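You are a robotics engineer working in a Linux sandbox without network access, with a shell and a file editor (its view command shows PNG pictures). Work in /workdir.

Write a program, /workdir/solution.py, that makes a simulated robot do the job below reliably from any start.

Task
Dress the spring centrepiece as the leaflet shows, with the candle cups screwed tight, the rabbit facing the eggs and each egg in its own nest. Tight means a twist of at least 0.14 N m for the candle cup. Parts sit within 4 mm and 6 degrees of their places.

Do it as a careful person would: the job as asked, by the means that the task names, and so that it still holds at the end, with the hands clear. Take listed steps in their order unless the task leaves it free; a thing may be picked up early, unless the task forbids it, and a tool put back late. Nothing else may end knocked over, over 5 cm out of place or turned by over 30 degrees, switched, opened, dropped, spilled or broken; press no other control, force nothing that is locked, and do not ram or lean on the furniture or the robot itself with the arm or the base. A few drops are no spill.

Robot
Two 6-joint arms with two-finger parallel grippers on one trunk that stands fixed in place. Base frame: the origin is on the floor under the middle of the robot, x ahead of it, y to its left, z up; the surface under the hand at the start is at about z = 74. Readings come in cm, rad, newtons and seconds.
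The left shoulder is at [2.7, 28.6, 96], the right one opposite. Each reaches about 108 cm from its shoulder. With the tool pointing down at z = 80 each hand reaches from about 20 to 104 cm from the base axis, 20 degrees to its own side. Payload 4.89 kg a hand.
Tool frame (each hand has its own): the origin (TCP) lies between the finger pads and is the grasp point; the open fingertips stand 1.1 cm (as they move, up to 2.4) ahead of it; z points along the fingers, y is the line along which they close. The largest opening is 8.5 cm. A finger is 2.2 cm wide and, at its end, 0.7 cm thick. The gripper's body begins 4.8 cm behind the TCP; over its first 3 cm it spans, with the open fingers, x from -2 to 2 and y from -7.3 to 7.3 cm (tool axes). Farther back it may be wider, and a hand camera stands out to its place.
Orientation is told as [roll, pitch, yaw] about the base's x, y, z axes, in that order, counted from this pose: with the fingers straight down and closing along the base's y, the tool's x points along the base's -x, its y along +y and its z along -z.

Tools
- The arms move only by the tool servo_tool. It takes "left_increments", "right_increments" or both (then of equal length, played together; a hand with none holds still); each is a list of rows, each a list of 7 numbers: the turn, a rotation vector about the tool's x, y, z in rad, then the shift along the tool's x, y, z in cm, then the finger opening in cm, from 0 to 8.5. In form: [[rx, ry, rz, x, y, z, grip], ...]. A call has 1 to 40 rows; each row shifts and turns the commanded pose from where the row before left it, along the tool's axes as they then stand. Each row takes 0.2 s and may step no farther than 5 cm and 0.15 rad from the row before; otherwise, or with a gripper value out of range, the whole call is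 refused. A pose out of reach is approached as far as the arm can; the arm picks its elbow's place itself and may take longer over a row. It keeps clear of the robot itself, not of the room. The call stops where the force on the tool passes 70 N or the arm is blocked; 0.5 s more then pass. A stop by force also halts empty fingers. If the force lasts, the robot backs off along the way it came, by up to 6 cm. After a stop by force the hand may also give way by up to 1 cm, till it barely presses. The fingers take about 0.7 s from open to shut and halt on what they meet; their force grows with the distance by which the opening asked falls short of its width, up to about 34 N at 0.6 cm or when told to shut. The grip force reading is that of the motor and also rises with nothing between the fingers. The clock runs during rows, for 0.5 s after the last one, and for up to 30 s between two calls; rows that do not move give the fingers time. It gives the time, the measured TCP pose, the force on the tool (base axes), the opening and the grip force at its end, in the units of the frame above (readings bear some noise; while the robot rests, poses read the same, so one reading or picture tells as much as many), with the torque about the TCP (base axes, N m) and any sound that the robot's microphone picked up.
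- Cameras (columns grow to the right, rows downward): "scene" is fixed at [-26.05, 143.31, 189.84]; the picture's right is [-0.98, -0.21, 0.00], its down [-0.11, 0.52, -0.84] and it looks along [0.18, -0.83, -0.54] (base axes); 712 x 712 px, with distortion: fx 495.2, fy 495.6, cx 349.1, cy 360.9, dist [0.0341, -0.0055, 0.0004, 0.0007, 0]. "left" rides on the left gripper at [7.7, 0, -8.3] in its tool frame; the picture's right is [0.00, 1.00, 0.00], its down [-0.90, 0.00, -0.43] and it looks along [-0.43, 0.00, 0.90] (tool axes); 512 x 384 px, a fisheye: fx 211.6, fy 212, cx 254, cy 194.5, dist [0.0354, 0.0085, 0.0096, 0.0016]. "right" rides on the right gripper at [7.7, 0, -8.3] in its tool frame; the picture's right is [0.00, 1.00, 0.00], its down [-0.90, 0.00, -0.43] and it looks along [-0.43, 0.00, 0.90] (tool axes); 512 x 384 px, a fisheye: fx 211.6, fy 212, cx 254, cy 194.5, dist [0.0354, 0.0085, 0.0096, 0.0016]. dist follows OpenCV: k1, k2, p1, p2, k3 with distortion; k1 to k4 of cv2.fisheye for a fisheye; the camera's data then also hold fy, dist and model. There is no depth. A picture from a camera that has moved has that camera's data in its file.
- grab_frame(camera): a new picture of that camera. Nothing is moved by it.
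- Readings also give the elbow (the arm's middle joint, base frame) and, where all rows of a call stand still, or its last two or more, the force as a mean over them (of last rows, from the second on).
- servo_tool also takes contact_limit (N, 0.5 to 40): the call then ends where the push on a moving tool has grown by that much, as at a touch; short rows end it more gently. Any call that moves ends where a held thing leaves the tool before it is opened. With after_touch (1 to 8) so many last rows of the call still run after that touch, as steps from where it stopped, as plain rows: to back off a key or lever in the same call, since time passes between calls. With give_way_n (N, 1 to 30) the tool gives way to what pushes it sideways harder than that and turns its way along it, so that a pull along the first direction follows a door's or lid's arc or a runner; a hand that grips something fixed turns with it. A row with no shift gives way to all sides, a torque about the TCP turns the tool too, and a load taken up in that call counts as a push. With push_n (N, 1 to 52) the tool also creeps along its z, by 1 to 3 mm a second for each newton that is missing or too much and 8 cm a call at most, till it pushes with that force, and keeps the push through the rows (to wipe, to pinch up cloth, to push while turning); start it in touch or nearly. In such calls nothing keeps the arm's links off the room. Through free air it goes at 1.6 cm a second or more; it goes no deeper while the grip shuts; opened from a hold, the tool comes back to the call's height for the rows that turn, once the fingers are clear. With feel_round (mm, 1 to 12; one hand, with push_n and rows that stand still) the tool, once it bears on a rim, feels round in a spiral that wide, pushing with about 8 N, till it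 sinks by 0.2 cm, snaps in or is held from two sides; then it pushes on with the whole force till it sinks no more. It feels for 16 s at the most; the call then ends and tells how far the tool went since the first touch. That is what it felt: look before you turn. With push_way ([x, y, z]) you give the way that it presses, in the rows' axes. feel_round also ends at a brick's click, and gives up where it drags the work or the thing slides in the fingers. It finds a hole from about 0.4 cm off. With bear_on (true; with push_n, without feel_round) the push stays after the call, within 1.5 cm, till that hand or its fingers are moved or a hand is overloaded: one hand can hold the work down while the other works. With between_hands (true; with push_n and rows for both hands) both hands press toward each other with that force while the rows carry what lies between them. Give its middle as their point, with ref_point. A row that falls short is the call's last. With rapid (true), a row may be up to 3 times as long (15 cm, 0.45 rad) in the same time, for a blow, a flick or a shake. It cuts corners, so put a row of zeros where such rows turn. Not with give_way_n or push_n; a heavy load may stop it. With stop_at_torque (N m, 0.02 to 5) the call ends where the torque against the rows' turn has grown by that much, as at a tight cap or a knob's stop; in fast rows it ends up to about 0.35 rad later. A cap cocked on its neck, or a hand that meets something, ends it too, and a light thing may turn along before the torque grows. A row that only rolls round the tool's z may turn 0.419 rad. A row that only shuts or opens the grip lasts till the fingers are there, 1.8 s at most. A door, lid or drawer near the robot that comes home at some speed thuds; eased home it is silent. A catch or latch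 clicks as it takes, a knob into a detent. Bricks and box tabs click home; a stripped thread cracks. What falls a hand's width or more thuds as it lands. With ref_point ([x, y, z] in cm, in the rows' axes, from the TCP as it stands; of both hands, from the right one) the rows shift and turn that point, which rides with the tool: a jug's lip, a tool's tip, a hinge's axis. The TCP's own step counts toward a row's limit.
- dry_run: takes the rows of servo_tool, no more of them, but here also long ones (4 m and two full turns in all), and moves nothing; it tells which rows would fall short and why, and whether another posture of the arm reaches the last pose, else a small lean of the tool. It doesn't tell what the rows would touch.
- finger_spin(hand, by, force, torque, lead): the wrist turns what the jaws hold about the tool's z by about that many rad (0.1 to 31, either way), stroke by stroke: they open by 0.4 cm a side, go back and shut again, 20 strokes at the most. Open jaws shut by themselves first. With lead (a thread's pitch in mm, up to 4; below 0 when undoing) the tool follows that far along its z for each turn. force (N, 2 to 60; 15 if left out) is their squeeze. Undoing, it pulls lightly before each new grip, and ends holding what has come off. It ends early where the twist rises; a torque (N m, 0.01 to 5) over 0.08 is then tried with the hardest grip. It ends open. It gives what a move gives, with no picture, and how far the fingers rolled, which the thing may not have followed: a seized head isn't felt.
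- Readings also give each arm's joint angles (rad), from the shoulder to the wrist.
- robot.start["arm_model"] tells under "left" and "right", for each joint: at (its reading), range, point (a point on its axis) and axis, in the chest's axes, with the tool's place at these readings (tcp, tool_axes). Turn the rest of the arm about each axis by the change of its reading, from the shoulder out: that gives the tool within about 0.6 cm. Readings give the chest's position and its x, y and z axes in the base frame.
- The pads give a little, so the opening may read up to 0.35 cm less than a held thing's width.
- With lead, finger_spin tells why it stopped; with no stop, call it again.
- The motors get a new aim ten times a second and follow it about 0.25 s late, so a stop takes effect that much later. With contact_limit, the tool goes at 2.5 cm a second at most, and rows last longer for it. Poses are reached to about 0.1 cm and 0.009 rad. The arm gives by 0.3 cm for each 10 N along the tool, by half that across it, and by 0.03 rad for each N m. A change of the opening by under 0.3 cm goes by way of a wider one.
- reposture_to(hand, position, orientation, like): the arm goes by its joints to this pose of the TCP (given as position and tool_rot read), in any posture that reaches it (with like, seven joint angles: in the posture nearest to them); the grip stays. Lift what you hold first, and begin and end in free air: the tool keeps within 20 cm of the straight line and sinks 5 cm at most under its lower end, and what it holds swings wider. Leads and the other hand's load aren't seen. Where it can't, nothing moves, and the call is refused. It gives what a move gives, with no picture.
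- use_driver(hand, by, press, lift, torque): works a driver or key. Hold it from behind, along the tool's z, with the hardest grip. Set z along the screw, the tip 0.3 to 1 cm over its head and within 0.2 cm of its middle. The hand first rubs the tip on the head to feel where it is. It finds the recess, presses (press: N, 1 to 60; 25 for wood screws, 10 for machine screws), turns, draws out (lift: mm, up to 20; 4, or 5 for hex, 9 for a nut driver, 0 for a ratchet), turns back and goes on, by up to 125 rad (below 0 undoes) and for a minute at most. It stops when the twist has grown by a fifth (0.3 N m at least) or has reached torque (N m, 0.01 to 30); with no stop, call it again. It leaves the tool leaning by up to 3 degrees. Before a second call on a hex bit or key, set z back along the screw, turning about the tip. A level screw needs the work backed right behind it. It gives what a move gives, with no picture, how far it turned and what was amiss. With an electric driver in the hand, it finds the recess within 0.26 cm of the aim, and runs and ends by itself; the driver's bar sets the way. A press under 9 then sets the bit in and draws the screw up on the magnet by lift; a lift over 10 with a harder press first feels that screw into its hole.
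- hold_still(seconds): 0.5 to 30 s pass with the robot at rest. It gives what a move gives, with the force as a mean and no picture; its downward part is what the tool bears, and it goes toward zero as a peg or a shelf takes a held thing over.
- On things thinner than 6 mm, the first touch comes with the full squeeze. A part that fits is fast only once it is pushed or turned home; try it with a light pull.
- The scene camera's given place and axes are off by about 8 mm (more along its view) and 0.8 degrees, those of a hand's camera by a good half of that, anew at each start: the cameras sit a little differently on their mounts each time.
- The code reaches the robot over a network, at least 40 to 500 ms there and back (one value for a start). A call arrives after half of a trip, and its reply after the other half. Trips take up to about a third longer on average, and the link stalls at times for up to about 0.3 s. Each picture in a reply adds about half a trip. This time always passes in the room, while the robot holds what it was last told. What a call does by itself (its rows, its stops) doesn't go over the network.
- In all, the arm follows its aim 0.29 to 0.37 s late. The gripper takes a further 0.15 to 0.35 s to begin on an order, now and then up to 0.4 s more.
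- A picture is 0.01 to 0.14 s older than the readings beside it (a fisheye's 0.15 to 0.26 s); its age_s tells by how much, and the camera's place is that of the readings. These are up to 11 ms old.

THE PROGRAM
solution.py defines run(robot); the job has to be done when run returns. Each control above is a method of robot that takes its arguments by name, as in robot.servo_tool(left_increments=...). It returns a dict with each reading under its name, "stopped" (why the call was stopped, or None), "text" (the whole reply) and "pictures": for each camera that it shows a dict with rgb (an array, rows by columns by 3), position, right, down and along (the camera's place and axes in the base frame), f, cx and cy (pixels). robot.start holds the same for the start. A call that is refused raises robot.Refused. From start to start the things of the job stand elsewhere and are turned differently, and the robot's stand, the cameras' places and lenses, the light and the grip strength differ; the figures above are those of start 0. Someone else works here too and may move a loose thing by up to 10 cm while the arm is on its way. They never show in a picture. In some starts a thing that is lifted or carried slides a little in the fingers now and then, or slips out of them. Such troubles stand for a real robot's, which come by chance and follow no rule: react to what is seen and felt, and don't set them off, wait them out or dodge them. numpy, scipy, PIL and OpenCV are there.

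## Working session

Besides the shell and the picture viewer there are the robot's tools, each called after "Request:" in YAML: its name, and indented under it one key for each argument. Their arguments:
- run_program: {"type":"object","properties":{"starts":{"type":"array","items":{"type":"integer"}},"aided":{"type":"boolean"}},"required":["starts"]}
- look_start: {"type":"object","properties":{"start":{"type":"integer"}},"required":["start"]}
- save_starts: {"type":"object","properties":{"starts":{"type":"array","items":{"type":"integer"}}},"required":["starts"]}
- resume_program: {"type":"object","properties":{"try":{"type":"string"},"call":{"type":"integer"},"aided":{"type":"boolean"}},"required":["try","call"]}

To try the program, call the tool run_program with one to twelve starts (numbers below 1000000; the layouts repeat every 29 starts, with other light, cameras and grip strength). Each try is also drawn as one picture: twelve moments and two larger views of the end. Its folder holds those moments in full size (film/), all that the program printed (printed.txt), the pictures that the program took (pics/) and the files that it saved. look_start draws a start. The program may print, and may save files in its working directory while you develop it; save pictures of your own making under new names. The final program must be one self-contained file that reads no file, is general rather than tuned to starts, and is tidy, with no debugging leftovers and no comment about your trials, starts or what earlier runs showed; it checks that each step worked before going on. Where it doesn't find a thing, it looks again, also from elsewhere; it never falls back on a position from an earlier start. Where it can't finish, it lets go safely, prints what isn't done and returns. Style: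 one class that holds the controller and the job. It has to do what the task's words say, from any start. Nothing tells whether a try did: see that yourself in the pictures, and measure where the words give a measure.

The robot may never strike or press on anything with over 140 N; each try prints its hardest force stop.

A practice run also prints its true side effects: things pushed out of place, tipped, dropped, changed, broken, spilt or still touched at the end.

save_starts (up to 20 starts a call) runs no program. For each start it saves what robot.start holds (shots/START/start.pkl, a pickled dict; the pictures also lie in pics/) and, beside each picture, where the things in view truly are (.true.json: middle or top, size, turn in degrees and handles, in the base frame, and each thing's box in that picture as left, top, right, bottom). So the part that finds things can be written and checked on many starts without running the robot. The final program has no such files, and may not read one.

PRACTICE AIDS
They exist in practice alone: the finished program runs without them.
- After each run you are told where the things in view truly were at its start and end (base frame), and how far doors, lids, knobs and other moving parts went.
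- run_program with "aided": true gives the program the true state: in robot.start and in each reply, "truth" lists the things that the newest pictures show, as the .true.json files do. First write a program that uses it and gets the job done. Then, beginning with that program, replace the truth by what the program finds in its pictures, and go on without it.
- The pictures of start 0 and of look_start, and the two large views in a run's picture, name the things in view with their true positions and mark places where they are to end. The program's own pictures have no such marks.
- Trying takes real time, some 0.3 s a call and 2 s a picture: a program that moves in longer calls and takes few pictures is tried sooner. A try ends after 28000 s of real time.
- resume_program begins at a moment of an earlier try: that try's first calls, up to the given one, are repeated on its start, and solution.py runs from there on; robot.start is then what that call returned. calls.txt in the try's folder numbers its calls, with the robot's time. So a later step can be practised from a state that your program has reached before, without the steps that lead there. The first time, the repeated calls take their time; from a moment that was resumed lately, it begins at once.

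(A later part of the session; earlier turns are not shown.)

Request:
run_program:
  starts: [108,109,110,111,112,113,114,115,117,119,120,126]

```text
start 108: the program ran to its end; ended at 1410 s after 537 calls; force stops 0; side effects: none; picture: runs/024_start108/film.png
truly, at the start (base frame, cm): moss bed middle [74.7, -5.6, 76.0], turned -91.0 degrees; picket fence middle [64.4, 21.1, 78.7], turned -90.0 degrees; picket fence middle [69.9, 21.1, 78.7], turned -90.0 degrees; picket fence middle [75.4, 21.2, 78.7], turned -90.0 degrees; wooden carrot middle [62.9, -28.5, 78.5], turned -91.0 degrees; boxwood ball middle [84.8, -34.0, 75.8], turned 155.0 degrees; wooden carrot middle [68.1, -28.6, 78.5], turned -91.0 degrees; boxwood ball middle [59.2, -43.4, 75.8], turned 63.0 degrees; wooden carrot middle [73.3, -28.7, 78.5], turned -91.0 degrees; boxwood ball middle [70.3, -51.7, 75.8], turned -74.0 degrees; wooden carrot middle [78.5, -28.8, 78.5], turned -91.0 degrees; boxwood ball middle [84.9, -43.3, 75.8], turned 107.0 degrees; wooden egg middle [56.9, -16.1, 76.4], turned 85.0 degrees; wooden egg middle [55.8, -25.9, 76.4], turned -116.0 degrees; wooden egg middle [60.2, -54.4, 76.4], turned -99.0 degrees; wooden egg middle [55.6, -33.4, 76.4], turned 59.0 degrees
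truly, at the end (base frame, cm): moss bed middle [74.6, -5.7, 76.0], turned -91.0 degrees; picket fence middle [82.3, -16.8, 78.9], turned -91.0 degrees; picket fence middle [82.5, -5.8, 78.9], turned -91.0 degrees; picket fence middle [82.6, 5.3, 78.9], turned -91.0 degrees; wooden carrot middle [72.8, 6.5, 78.7], turned -93.0 degrees; boxwood ball middle [68.2, 9.4, 78.8], turned 58.0 degrees; wooden carrot middle [71.9, 0.5, 78.7], turned -92.0 degrees; boxwood ball middle [78.2, 9.2, 78.8], turned 117.0 degrees; wooden carrot middle [71.8, -11.9, 78.7], turned -93.0 degrees; boxwood ball middle [78.0, -20.4, 78.8], turned 58.0 degrees; wooden carrot middle [72.4, -17.8, 78.7], turned -78.0 degrees; boxwood ball middle [67.9, -20.5, 78.8], turned -172.0 degrees; wooden egg middle [68.2, 3.9, 78.1], turned 160.0 degrees; wooden egg middle [68.0, -2.6, 78.1], turned -87.0 degrees; wooden egg middle [67.8, -8.7, 78.1], turned -76.0 degrees; wooden egg middle [67.7, -14.9, 78.1], turned 149.0 degrees
The centrepiece is dressed.
[537 1410] cpu 180 mem 477

start 109: the program ran to its end; ended at 1166 s after 470 calls; force stops 0; side effects: none; picture: runs/024_start109/film.png
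truly, at the start (base frame, cm): moss bed middle [67.4, -7.4, 76.0], turned -92.0 degrees; picket fence middle [62.4, 20.8, 78.7], turned -98.0 degrees; picket fence middle [67.8, 20.1, 78.7], turned -98.0 degrees; picket fence middle [73.3, 19.4, 78.7], turned -98.0 degrees; wooden carrot middle [62.3, -31.7, 78.5], turned -89.0 degrees; boxwood ball middle [72.6, -37.3, 78.6], turned 22.0 degrees; wooden carrot middle [67.5, -31.6, 78.5], turned -89.0 degrees; boxwood ball middle [65.8, -49.9, 75.8], turned -26.0 degrees; wooden carrot middle [72.7, -31.5, 78.5], turned -89.0 degrees; boxwood ball middle [51.6, -39.4, 75.8], turned 149.0 degrees; wooden carrot middle [77.9, -31.4, 78.5], turned -89.0 degrees; boxwood ball middle [80.3, -40.2, 75.8], turned -33.0 degrees; wooden egg middle [51.2, -28.0, 76.4], turned 150.0 degrees; wooden egg middle [47.4, -14.0, 76.4], turned -147.0 degrees; wooden egg middle [77.8, -48.3, 76.4], turned -141.0 degrees; wooden egg middle [48.9, -3.9, 76.4], turned 107.0 degrees
truly, at the end (base frame, cm): moss bed middle [67.4, -7.3, 76.0], turned -92.0 degrees; picket fence middle [74.9, -18.5, 78.9], turned -92.0 degrees; picket fence middle [75.3, -7.5, 78.9], turned -92.0 degrees; picket fence middle [75.6, 3.4, 78.9], turned -92.0 degrees; wooden carrot middle [65.8, 4.9, 78.7], turned -90.0 degrees; boxwood ball middle [71.5, 7.5, 78.8], turned 44.0 degrees; wooden carrot middle [64.8, -1.0, 78.7], turned -91.0 degrees; boxwood ball middle [61.2, 7.8, 78.8], turned 134.0 degrees; wooden carrot middle [65.1, -19.4, 78.7], turned -121.0 degrees; boxwood ball middle [70.4, -22.2, 78.8], turned 58.0 degrees; wooden carrot middle [64.4, -13.4, 78.7], turned -91.0 degrees; boxwood ball middle [60.4, -21.9, 78.8], turned 177.0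 degrees; wooden egg middle [60.9, 2.3, 78.1], turned -122.0 degrees; wooden egg middle [60.8, -4.0, 78.1], turned -135.0 degrees; wooden egg middle [60.6, -10.2, 78.1], turned -127.0 degrees; wooden egg middle [60.6, -16.5, 78.1], turned 165.0 degrees
The centrepiece is dressed.
[470 1166] cpu 176 mem 512

start 110: the program ran to its end; ended at 1316 s after 526 calls; force stops 0; side effects: none; picture: runs/024_start110/film.png
truly, at the start (base frame, cm): moss bed middle [75.2, -13.6, 76.0], turned -88.0 degrees; picket fence middle [69.9, 18.8, 78.7], turned -79.0 degrees; picket fence middle [75.3, 19.9, 78.7], turned -79.0 degrees; picket fence middle [80.7, 21.0, 78.7], turned -79.0 degrees; wooden carrot middle [64.5, -36.0, 78.5], turned -90.0 degrees; boxwood ball middle [71.8, -51.4, 75.8], turned -143.0 degrees; wooden carrot middle [69.7, -36.0, 78.5], turned -90.0 degrees; boxwood ball middle [56.0, -44.2, 75.8], turned 118.0 degrees; wooden carrot middle [74.9, -36.0, 78.5], turned -90.0 degrees; boxwood ball middle [64.2, -48.2, 75.7], turned -46.0 degrees; wooden carrot middle [80.1, -36.0, 78.5], turned -90.0 degrees; boxwood ball middle [82.6, -49.4, 75.8], turned 34.0 degrees; wooden egg middle [59.3, -28.4, 76.4], turned -177.0 degrees; wooden egg middle [59.1, -57.6, 76.4], turned 13.0 degrees; wooden egg middle [54.0, -19.0, 76.4], turned 34.0 degrees; wooden egg middle [51.6, -0.3, 76.4], turned 85.0 degrees
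truly, at the end (base frame, cm): moss bed middle [74.9, -13.7, 76.0], turned -89.0 degrees; picket fence middle [83.0, -24.5, 78.9], turned -89.0 degrees; picket fence middle [82.8, -13.5, 78.9], turned -89.0 degrees; picket fence middle [82.6, -2.6, 78.9], turned -90.0 degrees; wooden carrot middle [72.8, -1.5, 78.7], turned -89.0 degrees; boxwood ball middle [68.1, 1.2, 78.8], turned 30.0 degrees; wooden carrot middle [72.1, -7.5, 78.7], turned -89.0 degrees; boxwood ball middle [78.2, 1.3, 78.8], turned 121.0 degrees; wooden carrot middle [72.2, -20.0, 78.7], turned -89.0 degrees; boxwood ball middle [78.9, -28.7, 78.8], turned 46.0 degrees; wooden carrot middle [73.1, -25.9, 78.7], turned -74.0 degrees; boxwood ball middle [68.6, -28.7, 78.8], turned -179.0 degrees; wooden egg middle [68.1, -4.3, 78.1], turned -86.0 degrees; wooden egg middle [68.4, -10.7, 78.1], turned 44.0 degrees; wooden egg middle [68.2, -16.8, 78.1], turned -10.0 degrees; wooden egg middle [68.5, -23.2, 78.1], turned 146.0 degrees
Trouble: the yellow egg doesn't sit right.
The centrepiece is dressed.
[526 1316] cpu 178 mem 414

start 111: the program ran to its end; ended at 1195 s after 490 calls; force stops 0; side effects: none; picture: runs/024_start111/film.png
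truly, at the start (base frame, cm): moss bed middle [68.5, -16.0, 76.0], turned -94.0 degrees; picket fence middle [67.0, 12.3, 78.7], turned -81.0 degrees; picket fence middle [72.4, 13.2, 78.7], turned -81.0 degrees; picket fence middle [77.9, 14.1, 78.7], turned -81.0 degrees; wooden carrot middle [59.9, -40.3, 78.5], turned -85.0 degrees; boxwood ball middle [50.4, -53.7, 75.8], turned -45.0 degrees; wooden carrot middle [65.1, -39.9, 78.5], turned -85.0 degrees; boxwood ball middle [85.9, -53.0, 75.8], turned 50.0 degrees; wooden carrot middle [70.3, -39.5, 78.5], turned -85.0 degrees; boxwood ball middle [75.5, -57.8, 75.8], turned 128.0 degrees; wooden carrot middle [75.5, -39.1, 78.5], turned -85.0 degrees; boxwood ball middle [45.0, -40.3, 75.8], turned 15.0 degrees; wooden egg middle [64.2, -64.3, 76.4], turned 107.0 degrees; wooden egg middle [53.0, -31.9, 76.4], turned 84.0 degrees; wooden egg middle [53.6, -45.7, 76.4], turned 146.0 degrees; wooden egg middle [47.6, -25.2, 76.4], turned -90.0 degrees
truly, at the end (base frame, cm): moss bed middle [68.4, -16.0, 76.0], turned -94.0 degrees; picket fence middle [75.4, -27.5, 78.9], turned -94.0 degrees; picket fence middle [76.2, -16.6, 78.9], turned -94.0 degrees; picket fence middle [77.1, -5.6, 78.9], turned -94.0 degrees; wooden carrot middle [67.1, -3.6, 78.8], turned -75.0 degrees; boxwood ball middle [73.0, -1.4, 78.8], turned 116.0 degrees; wooden carrot middle [66.1, -9.6, 78.7], turned -75.0 degrees; boxwood ball middle [60.8, -30.4, 78.8], turned 101.0 degrees; wooden carrot middle [65.2, -21.9, 78.7], turned -75.0 degrees; boxwood ball middle [70.7, -31.1, 78.8], turned 122.0 degrees; wooden carrot middle [65.5, -28.0, 78.7], turned -62.0 degrees; boxwood ball middle [62.9, -0.6, 78.8], turned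 71.0 degrees; wooden egg middle [62.5, -6.3, 78.1], turned -138.0 degrees; wooden egg middle [62.1, -12.3, 78.1], turned 110.0 degrees; wooden egg middle [61.4, -18.6, 78.1], turned 154.0 degrees; wooden egg middle [61.2, -24.9, 78.1], turned -35.0 degrees
The centrepiece is dressed.
[490 1195] cpu 182 mem 548

start 112: the program ran to its end; ended at 1203 s after 490 calls; force stops 0; side effects: none; picture: runs/024_start112/film.png
truly, at the start (base frame, cm): moss bed middle [68.9, -7.3, 76.0], turned -94.0 degrees; picket fence middle [64.9, 19.9, 78.7], turned -73.0 degrees; picket fence middle [70.1, 21.6, 78.7], turned -73.0 degrees; picket fence middle [75.4, 23.2, 78.7], turned -73.0 degrees; wooden carrot middle [60.3, -30.8, 78.5], turned -88.0 degrees; boxwood ball middle [73.1, -46.7, 75.8], turned 123.0 degrees; wooden carrot middle [65.5, -30.6, 78.5], turned -88.0 degrees; boxwood ball middle [45.2, -36.8, 75.8], turned -165.0 degrees; wooden carrot middle [70.7, -30.4, 78.5], turned -88.0 degrees; boxwood ball middle [70.9, -36.4, 78.6], turned -88.0 degrees; wooden carrot middle [75.9, -30.2, 78.5], turned -88.0 degrees; boxwood ball middle [87.1, -40.3, 75.8], turned -55.0 degrees; wooden egg middle [49.5, 1.8, 76.4], turned 123.0 degrees; wooden egg middle [46.2, -24.6, 76.4], turned 56.0 degrees; wooden egg middle [62.0, -47.5, 76.4], turned 18.0 degrees; wooden egg middle [52.7, -44.6, 76.4], turned -34.0 degrees
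truly, at the end (base frame, cm): moss bed middle [68.9, -7.3, 76.0], turned -94.0 degrees; picket fence middle [76.0, -18.8, 78.9], turned -94.0 degrees; picket fence middle [76.8, -7.9, 78.9], turned -94.0 degrees; picket fence middle [77.5, 3.2, 78.9], turned -94.0 degrees; wooden carrot middle [67.7, 5.0, 78.7], turned -77.0 degrees; boxwood ball middle [71.5, -22.5, 78.8], turned 55.0 degrees; wooden carrot middle [66.5, -0.9, 78.7], turned -91.0 degrees; boxwood ball middle [63.5, 8.2, 78.8], turned 116.0 degrees; wooden carrot middle [66.0, -19.3, 78.7], turned -32.0 degrees; boxwood ball middle [73.4, 7.3, 78.8], turned -62.0 degrees; wooden carrot middle [65.7, -13.4, 78.7], turned -84.0 degrees; boxwood ball middle [61.3, -21.7, 78.8], turned -168.0 degrees; wooden egg middle [63.1, 2.6, 78.1], turned 59.0 degrees; wooden egg middle [62.5, -3.6, 78.1], turned 82.0 degrees; wooden egg middle [62.2, -10.0, 78.1], turned 29.0 degrees; wooden egg middle [61.8, -16.2, 78.1], turned 68.0 degrees
The centrepiece is dressed.
[490 1203] cpu 173 mem 522

start 113: the program ran to its end; ended at 1424 s after 530 calls; force stops 0; side effects: none; picture: runs/024_start113/film.png
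truly, at the start (base frame, cm): moss bed middle [59.2, -12.1, 76.0], turned -92.0 degrees; picket fence middle [58.3, 16.9, 78.7], turned -82.0 degrees; picket fence middle [63.8, 17.7, 78.7], turned -82.0 degrees; picket fence middle [69.2, 18.6, 78.7], turned -82.0 degrees; wooden carrot middle [49.1, -36.0, 78.5], turned -89.0 degrees; boxwood ball middle [38.2, -17.1, 75.8], turned 102.0 degrees; wooden carrot middle [54.3, -36.0, 78.5], turned -89.0 degrees; boxwood ball middle [74.2, -48.9, 75.8], turned 56.0 degrees; wooden carrot middle [59.5, -35.9, 78.5], turned -89.0 degrees; boxwood ball middle [39.5, -53.7, 75.8], turned -113.0 degrees; wooden carrot middle [64.7, -35.8, 78.5], turned -89.0 degrees; boxwood ball middle [59.5, -52.3, 75.8], turned -23.0 degrees; wooden egg middle [37.9, -34.0, 76.4], turned -97.0 degrees; wooden egg middle [42.2, -42.7, 76.4], turned 48.0 degrees; wooden egg middle [51.7, -49.2, 76.4], turned -17.0 degrees; wooden egg middle [42.5, -26.0, 76.4], turned -72.0 degrees
truly, at the end (base frame, cm): moss bed middle [58.9, -11.9, 76.0], turned -91.0 degrees; picket fence middle [66.6, -23.1, 78.9], turned -92.0 degrees; picket fence middle [66.7, -12.1, 78.9], turned -91.0 degrees; picket fence middle [67.0, -1.1, 78.9], turned -91.0 degrees; wooden carrot middle [57.2, 0.2, 78.7], turned -76.0 degrees; boxwood ball middle [62.2, -26.7, 78.8], turned 134.0 degrees; wooden carrot middle [56.3, -5.6, 78.7], turned -75.0 degrees; boxwood ball middle [52.6, 3.1, 78.8], turned 26.0 degrees; wooden carrot middle [55.9, -18.1, 78.7], turned -75.0 degrees; boxwood ball middle [51.9, -26.7, 78.8], turned 72.0 degrees; wooden carrot middle [56.7, -24.1, 78.7], turned -76.0 degrees; boxwood ball middle [62.7, 2.9, 78.8], turned 119.0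 degrees; wooden egg middle [52.4, -2.4, 78.1], turned 6.0 degrees; wooden egg middle [52.3, -8.8, 78.1], turned 106.0 degrees; wooden egg middle [52.2, -15.0, 78.1], turned 12.0 degrees; wooden egg middle [52.2, -21.2, 78.1], turned 16.0 degrees
Trouble: the rabbit doesn't sit right.
The centrepiece is dressed.
[530 1424] cpu 225 mem 575

start 114: the program ran to its end; ended at 1329 s after 477 calls; force stops 0; side effects: none; picture: runs/024_start114/film.png
truly, at the start (base frame, cm): moss bed middle [71.4, -1.3, 76.0], turned -87.0 degrees; picket fence middle [68.2, 29.3, 78.7], turned -103.0 degrees; picket fence middle [73.6, 28.1, 78.7], turned -103.0 degrees; picket fence middle [78.9, 26.8, 78.7], turned -103.0 degrees; wooden carrot middle [64.0, -24.4, 78.5], turned -90.0 degrees; boxwood ball middle [94.8, -36.6, 75.8], turned 82.0 degrees; wooden carrot middle [69.2, -24.4, 78.5], turned -90.0 degrees; boxwood ball middle [54.6, -36.4, 75.8], turned 104.0 degrees; wooden carrot middle [74.4, -24.4, 78.5], turned -90.0 degrees; boxwood ball middle [68.1, -46.9, 75.8], turned -100.0 degrees; wooden carrot middle [79.6, -24.5, 78.5], turned -90.0 degrees; boxwood ball middle [49.8, -27.5, 75.8], turned -126.0 degrees; wooden egg middle [53.8, -16.3, 76.4], turned 161.0 degrees; wooden egg middle [55.1, -10.0, 76.4], turned -178.0 degrees; wooden egg middle [52.3, -4.1, 76.4], turned 7.0 degrees; wooden egg middle [53.6, 3.6, 76.4], turned 53.0 degrees
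truly, at the end (base frame, cm): moss bed middle [71.3, -1.3, 76.0], turned -87.0 degrees; picket fence middle [79.7, -11.9, 78.9], turned 92.0 degrees; picket fence middle [79.2, -1.0, 78.9], turned 93.0 degrees; picket fence middle [78.7, 10.0, 78.9], turned 93.0 degrees; wooden carrot middle [68.7, 10.8, 78.7], turned -87.0 degrees; boxwood ball middle [65.7, -16.4, 78.8], turned 94.0 degrees; wooden carrot middle [68.3, 4.8, 78.7], turned -88.0 degrees; boxwood ball middle [74.4, 13.8, 78.8], turned 123.0 degrees; wooden carrot middle [68.8, -7.7, 78.7], turned -88.0 degrees; boxwood ball middle [64.1, 13.2, 78.8], turned -132.0 degrees; wooden carrot middle [69.9, -13.6, 78.7], turned -73.0 degrees; boxwood ball middle [75.5, -16.0, 78.8], turned 63.0 degrees; wooden egg middle [64.4, 7.8, 78.1], turned -121.0 degrees; wooden egg middle [64.7, 1.6, 78.1], turned -162.0 degrees; wooden egg middle [64.9, -4.7, 78.1], turned -20.0 degrees; wooden egg middle [65.2, -11.0, 78.1], turned -5.0 degrees
The centrepiece is dressed.
[477 1329] cpu 181 mem 481

start 115: the program ran to its end; ended at 2455 s after 973 calls; force stops 0; side effects: none; picture: runs/024_start115/film.png
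truly, at the start (base frame, cm): moss bed middle [72.2, -10.7, 76.0], turned -93.0 degrees; picket fence middle [66.7, 17.2, 78.7], turned -92.0 degrees; picket fence middle [72.2, 17.0, 78.7], turned -92.0 degrees; picket fence middle [77.7, 16.8, 78.7], turned -92.0 degrees; wooden carrot middle [60.4, -39.7, 78.5], turned -70.0 degrees; boxwood ball middle [74.9, -44.9, 76.3], turned -41.0 degrees; wooden carrot middle [65.3, -37.9, 78.5], turned -70.0 degrees; boxwood ball middle [90.2, -35.0, 75.8], turned -179.0 degrees; wooden carrot middle [70.2, -36.2, 78.5], turned -70.0 degrees; boxwood ball middle [79.4, -39.4, 76.9], turned -2.0 degrees; wooden carrot middle [75.1, -34.4, 78.5], turned -70.0 degrees; boxwood ball middle [48.6, -34.0, 75.8], turned 91.0 degrees; wooden egg middle [49.9, -39.5, 76.4], turned 3.0 degrees; wooden egg middle [49.9, -50.6, 76.4], turned -132.0 degrees; wooden egg middle [55.2, -24.8, 76.4], turned 79.0 degrees; wooden egg middle [55.4, -18.5, 76.4], turned -47.0 degrees
truly, at the end (base frame, cm): moss bed middle [72.2, -10.7, 76.0], turned -93.0 degrees; picket fence middle [79.5, -22.0, 78.9], turned -93.0 degrees; picket fence middle [80.7, -0.1, 78.9], turned -93.0 degrees; picket fence middle [80.1, -11.0, 78.9], turned -93.0 degrees; wooden carrot middle [70.8, 1.7, 78.7], turned -57.0 degrees; boxwood ball middle [75.0, -25.7, 78.8], turned 102.0 degrees; wooden carrot middle [69.7, -4.4, 78.7], turned -58.0 degrees; boxwood ball middle [76.4, 4.0, 78.8], turned 50.0 degrees; wooden carrot middle [69.1, -16.8, 78.7], turned -74.0 degrees; boxwood ball middle [64.8, -25.2, 78.8], turned -123.0 degrees; wooden carrot middle [69.7, -22.8, 78.7], turned -59.0 degrees; boxwood ball middle [66.3, 4.5, 78.8], turned 126.0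 degrees; wooden egg middle [66.2, -0.9, 78.1], turned 105.0 degrees; wooden egg middle [65.8, -7.3, 78.1], turned -76.0 degrees; wooden egg middle [65.3, -13.3, 78.1], turned 74.0 degrees; wooden egg middle [65.2, -19.6, 78.1], turned 10.0 degrees
Trouble: the fence has slid too far in the fingers.
Trouble: the boxwood ball doesn't sit right.
Trouble: the boxwood ball didn't go into its place.
Trouble: the boxwood ball didn't go into its place.
Trouble: the boxwood ball didn't go into its place.
Trouble: the boxwood ball didn't go into its place.
Trouble: the boxwood ball wasn't found.
Trouble: the fingers missed the boxwood ball.
Trouble: the fingers missed the boxwood ball.
Trouble: the fingers missed the boxwood ball.
Trouble: the boxwood ball didn't go into its place.
The centrepiece is dressed.
[973 2455] cpu 530 mem 520

start 117: the program ran to its end; ended at 1524 s after 550 calls; force stops 0; side effects: none; picture: runs/024_start117/film.png
truly, at the start (base frame, cm): moss bed middle [60.7, 3.9, 76.0], turned -92.0 degrees; picket fence middle [61.9, 34.1, 78.7], turned -83.0 degrees; picket fence middle [67.4, 34.8, 78.7], turned -83.0 degrees; picket fence middle [72.8, 35.4, 78.7], turned -83.0 degrees; wooden carrot middle [54.1, -19.8, 78.5], turned -100.0 degrees; boxwood ball middle [65.7, -40.6, 75.8], turned 141.0 degrees; wooden carrot middle [59.2, -20.7, 78.5], turned -100.0 degrees; boxwood ball middle [42.7, -18.9, 75.8], turned -15.0 degrees; wooden carrot middle [64.4, -21.6, 78.5], turned -100.0 degrees; boxwood ball middle [80.0, -28.0, 75.8], turned 113.0 degrees; wooden carrot middle [69.5, -22.5, 78.5], turned -100.0 degrees; boxwood ball middle [74.9, -20.3, 75.8], turned -172.0 degrees; wooden egg middle [44.6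, -27.0, 76.4], turned 99.0 degrees; wooden egg middle [44.2, -1.7, 76.4], turned 167.0 degrees; wooden egg middle [50.7, -41.9, 76.4], turned -119.0 degrees; wooden egg middle [45.5, -8.2, 76.4], turned -89.0 degrees
truly, at the end (base frame, cm): moss bed middle [60.6, 3.9, 76.0], turned -92.0 degrees; picket fence middle [68.2, -7.4, 78.9], turned -92.0 degrees; picket fence middle [68.5, 3.6, 78.9], turned -92.0 degrees; picket fence middle [68.9, 14.6, 78.9], turned -92.0 degrees; wooden carrot middle [58.9, 16.1, 78.7], turned -63.0 degrees; boxwood ball middle [64.5, 18.6, 78.8], turned 118.0 degrees; wooden carrot middle [58.0, 10.3, 78.7], turned -115.0 degrees; boxwood ball middle [53.5, -10.9, 78.8], turned -166.0 degrees; wooden carrot middle [57.7, -2.3, 78.7], turned -103.0 degrees; boxwood ball middle [63.8, -11.3, 78.8], turned 43.0 degrees; wooden carrot middle [58.3, -8.3, 78.7], turned -87.0 degrees; boxwood ball middle [54.4, 18.8, 78.8], turned -32.0 degrees; wooden egg middle [54.3, 13.5, 78.1], turned -173.0 degrees; wooden egg middle [54.1, 7.2, 78.1], turned -166.0 degrees; wooden egg middle [53.9, 0.9, 78.1], turned -108.0 degrees; wooden egg middle [53.7, -5.3, 78.1], turned -31.0 degrees
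Trouble: the rabbit doesn't sit right.
Trouble: the fingers missed the rabbit.
The centrepiece is dressed.
[550 1524] cpu 211 mem 557

start 119: the program ran to its end; ended at 1518 s after 538 calls; force stops 0; side effects: none; picture: runs/024_start119/film.png
truly, at the start (base frame, cm): moss bed middle [73.7, -17.1, 76.0], turned -97.0 degrees; picket fence middle [70.2, 10.6, 78.7], turned -90.0 degrees; picket fence middle [75.7, 10.6, 78.7], turned -90.0 degrees; picket fence middle [81.2, 10.6, 78.7], turned -90.0 degrees; wooden carrot middle [64.5, -41.0, 78.5], turned -90.0 degrees; boxwood ball middle [89.4, -49.3, 75.8], turned -57.0 degrees; wooden carrot middle [69.7, -41.0, 78.5], turned -90.0 degrees; boxwood ball middle [71.2, -51.7, 76.4], turned 3.0 degrees; wooden carrot middle [74.9, -41.0, 78.5], turned -90.0 degrees; boxwood ball middle [64.9, -56.4, 75.8], turned -173.0 degrees; wooden carrot middle [80.1, -41.0, 78.5], turned -90.0 degrees; boxwood ball middle [55.4, -59.2, 75.8], turned 77.0 degrees; wooden egg middle [55.6, -37.4, 76.4], turned -1.0 degrees; wooden egg middle [57.5, -52.1, 76.4], turned 90.0 degrees; wooden egg middle [52.6, -46.1, 76.4], turned 45.0 degrees; wooden egg middle [56.2, -30.3, 76.4], turned -11.0 degrees
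truly, at the end (base frame, cm): moss bed middle [73.7, -17.0, 76.0], turned -97.0 degrees; picket fence middle [80.2, -28.8, 78.9], turned -97.0 degrees; picket fence middle [81.5, -17.9, 78.9], turned -97.0 degrees; picket fence middle [82.8, -7.0, 78.9], turned -97.0 degrees; wooden carrot middle [73.2, -4.6, 78.7], turned -82.0 degrees; boxwood ball middle [65.4, -31.0, 78.8], turned -73.0 degrees; wooden carrot middle [71.7, -10.5, 78.7], turned -82.0 degrees; boxwood ball middle [75.3, -32.2, 78.8], turned 53.0 degrees; wooden carrot middle [70.2, -22.9, 78.7], turned -82.0 degrees; boxwood ball middle [68.9, -1.4, 78.8], turned 113.0 degrees; wooden carrot middle [70.3, -28.9, 78.7], turned -67.0 degrees; boxwood ball middle [79.2, -2.6, 78.8], turned 113.0 degrees; wooden egg middle [68.3, -6.9, 78.1], turned 97.0 degrees; wooden egg middle [67.6, -13.0, 78.1], turned 143.0 degrees; wooden egg middle [66.6, -19.4, 78.1], turned 63.0 degrees; wooden egg middle [66.1, -25.6, 78.1], turned 71.0 degrees
Trouble: the boxwood ball doesn't sit right.
The centrepiece is dressed.
[538 1518] cpu 194 mem 544

start 120: the program ran to its end; ended at 1328 s after 524 calls; force stops 0; side effects: none; picture: runs/024_start120/film.png
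truly, at the start (base frame, cm): moss bed middle [64.2, -16.4, 76.0], turned -88.0 degrees; picket fence middle [50.9, 11.6, 78.7], turned -94.0 degrees; picket fence middle [56.4, 11.2, 78.7], turned -94.0 degrees; picket fence middle [61.9, 10.8, 78.7], turned -94.0 degrees; wooden carrot middle [54.5, -41.0, 78.5], turned -90.0 degrees; boxwood ball middle [44.8, -55.0, 75.8], turned -146.0 degrees; wooden carrot middle [59.7, -41.0, 78.5], turned -90.0 degrees; boxwood ball middle [79.9, -51.0, 75.8], turned 102.0 degrees; wooden carrot middle [64.9, -41.0, 78.5], turned -90.0 degrees; boxwood ball middle [40.5, -44.8, 75.8], turned 168.0 degrees; wooden carrot middle [70.1, -41.0, 78.5], turned -90.0 degrees; boxwood ball middle [64.3, -57.8, 75.8], turned 18.0 degrees; wooden egg middle [46.2, -18.7, 76.4], turned 38.0 degrees; wooden egg middle [47.8, -43.5, 76.4], turned 49.0 degrees; wooden egg middle [53.1, -55.8, 76.4], turned -161.0 degrees; wooden egg middle [46.9, -32.9, 76.4], turned -45.0 degrees
truly, at the end (base frame, cm): moss bed middle [63.7, -16.1, 76.0], turned -87.0 degrees; picket fence middle [71.0, -4.7, 78.9], turned -87.0 degrees; picket fence middle [72.1, -26.7, 78.9], turned 93.0 degrees; picket fence middle [71.6, -15.7, 78.9], turned -87.0 degrees; wooden carrot middle [61.1, -3.9, 78.7], turned -72.0 degrees; boxwood ball middle [57.9, -31.2, 78.8], turned 151.0 degrees; wooden carrot middle [60.6, -10.0, 78.7], turned -72.0 degrees; boxwood ball middle [56.4, -1.5, 78.8], turned -177.0 degrees; wooden carrot middle [61.3, -22.4, 78.7], turned -72.0 degrees; boxwood ball middle [66.6, -0.9, 78.8], turned 123.0 degrees; wooden carrot middle [62.4, -28.3, 78.7], turned -57.0 degrees; boxwood ball middle [68.0, -30.7, 78.8], turned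 64.0 degrees; wooden egg middle [56.5, -7.0, 78.1], turned 116.0 degrees; wooden egg middle [56.9, -13.3, 78.1], turned 67.0 degrees; wooden egg middle [57.2, -19.6, 78.1], turned -130.0 degrees; wooden egg middle [57.7, -25.7, 78.1], turned 48.0 degrees
The centrepiece is dressed.
[524 1328] cpu 211 mem 565

start 126: the program ran to its end; ended at 1333 s after 526 calls; force stops 0; side effects: none; picture: runs/024_start126/film.png
truly, at the start (base frame, cm): moss bed middle [73.9, -1.6, 76.0], turned -87.0 degrees; picket fence middle [69.5, 25.4, 78.7], turned -82.0 degrees; picket fence middle [74.9, 26.2, 78.7], turned -82.0 degrees; picket fence middle [80.3, 27.0, 78.7], turned -82.0 degrees; wooden carrot middle [64.5, -26.0, 78.5], turned -90.0 degrees; boxwood ball middle [74.0, -44.9, 75.8], turned 23.0 degrees; wooden carrot middle [69.7, -26.0, 78.5], turned -90.0 degrees; boxwood ball middle [95.5, -34.9, 75.8], turned 99.0 degrees; wooden carrot middle [74.9, -26.0, 78.5], turned -90.0 degrees; boxwood ball middle [65.8, -40.4, 75.8], turned 150.0 degrees; wooden carrot middle [80.1, -26.0, 78.5], turned -90.0 degrees; boxwood ball middle [54.5, -34.0, 75.8], turned -92.0 degrees; wooden egg middle [57.3, -47.0, 76.4], turned -3.0 degrees; wooden egg middle [58.5, -24.9, 76.4], turned -98.0 degrees; wooden egg middle [53.2, -14.2, 76.4], turned 57.0 degrees; wooden egg middle [53.7, 8.3, 76.4], turned -179.0 degrees
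truly, at the end (base frame, cm): moss bed middle [73.8, -1.6, 76.0], turned -87.0 degrees; picket fence middle [82.3, -12.2, 78.9], turned -87.0 degrees; picket fence middle [81.7, -1.2, 78.9], turned -87.0 degrees; picket fence middle [81.1, 9.8, 78.9], turned -87.0 degrees; wooden carrot middle [71.1, 10.5, 78.7], turned -87.0 degrees; boxwood ball middle [78.0, -16.3, 78.8], turned 63.0 degrees; wooden carrot middle [70.7, 4.5, 78.7], turned -87.0 degrees; boxwood ball middle [66.4, 12.9, 78.8], turned -159.0 degrees; wooden carrot middle [71.4, -8.0, 78.7], turned -87.0 degrees; boxwood ball middle [76.5, 13.5, 78.8], turned 123.0 degrees; wooden carrot middle [72.5, -13.9, 78.7], turned -73.0 degrees; boxwood ball middle [68.0, -16.9, 78.8], turned -166.0 degrees; wooden egg middle [66.8, 7.4, 78.1], turned 106.0 degrees; wooden egg middle [66.9, 1.1, 78.1], turned -65.0 degrees; wooden egg middle [67.3, -5.1, 78.1], turned 45.0 degrees; wooden egg middle [67.7, -11.4, 78.1], turned 108.0 degrees
Trouble: the fingers missed the candle cup.
Trouble: the fingers missed the boxwood ball.
The centrepiece is dressed.
[526 1333] cpu 190 mem 472
```

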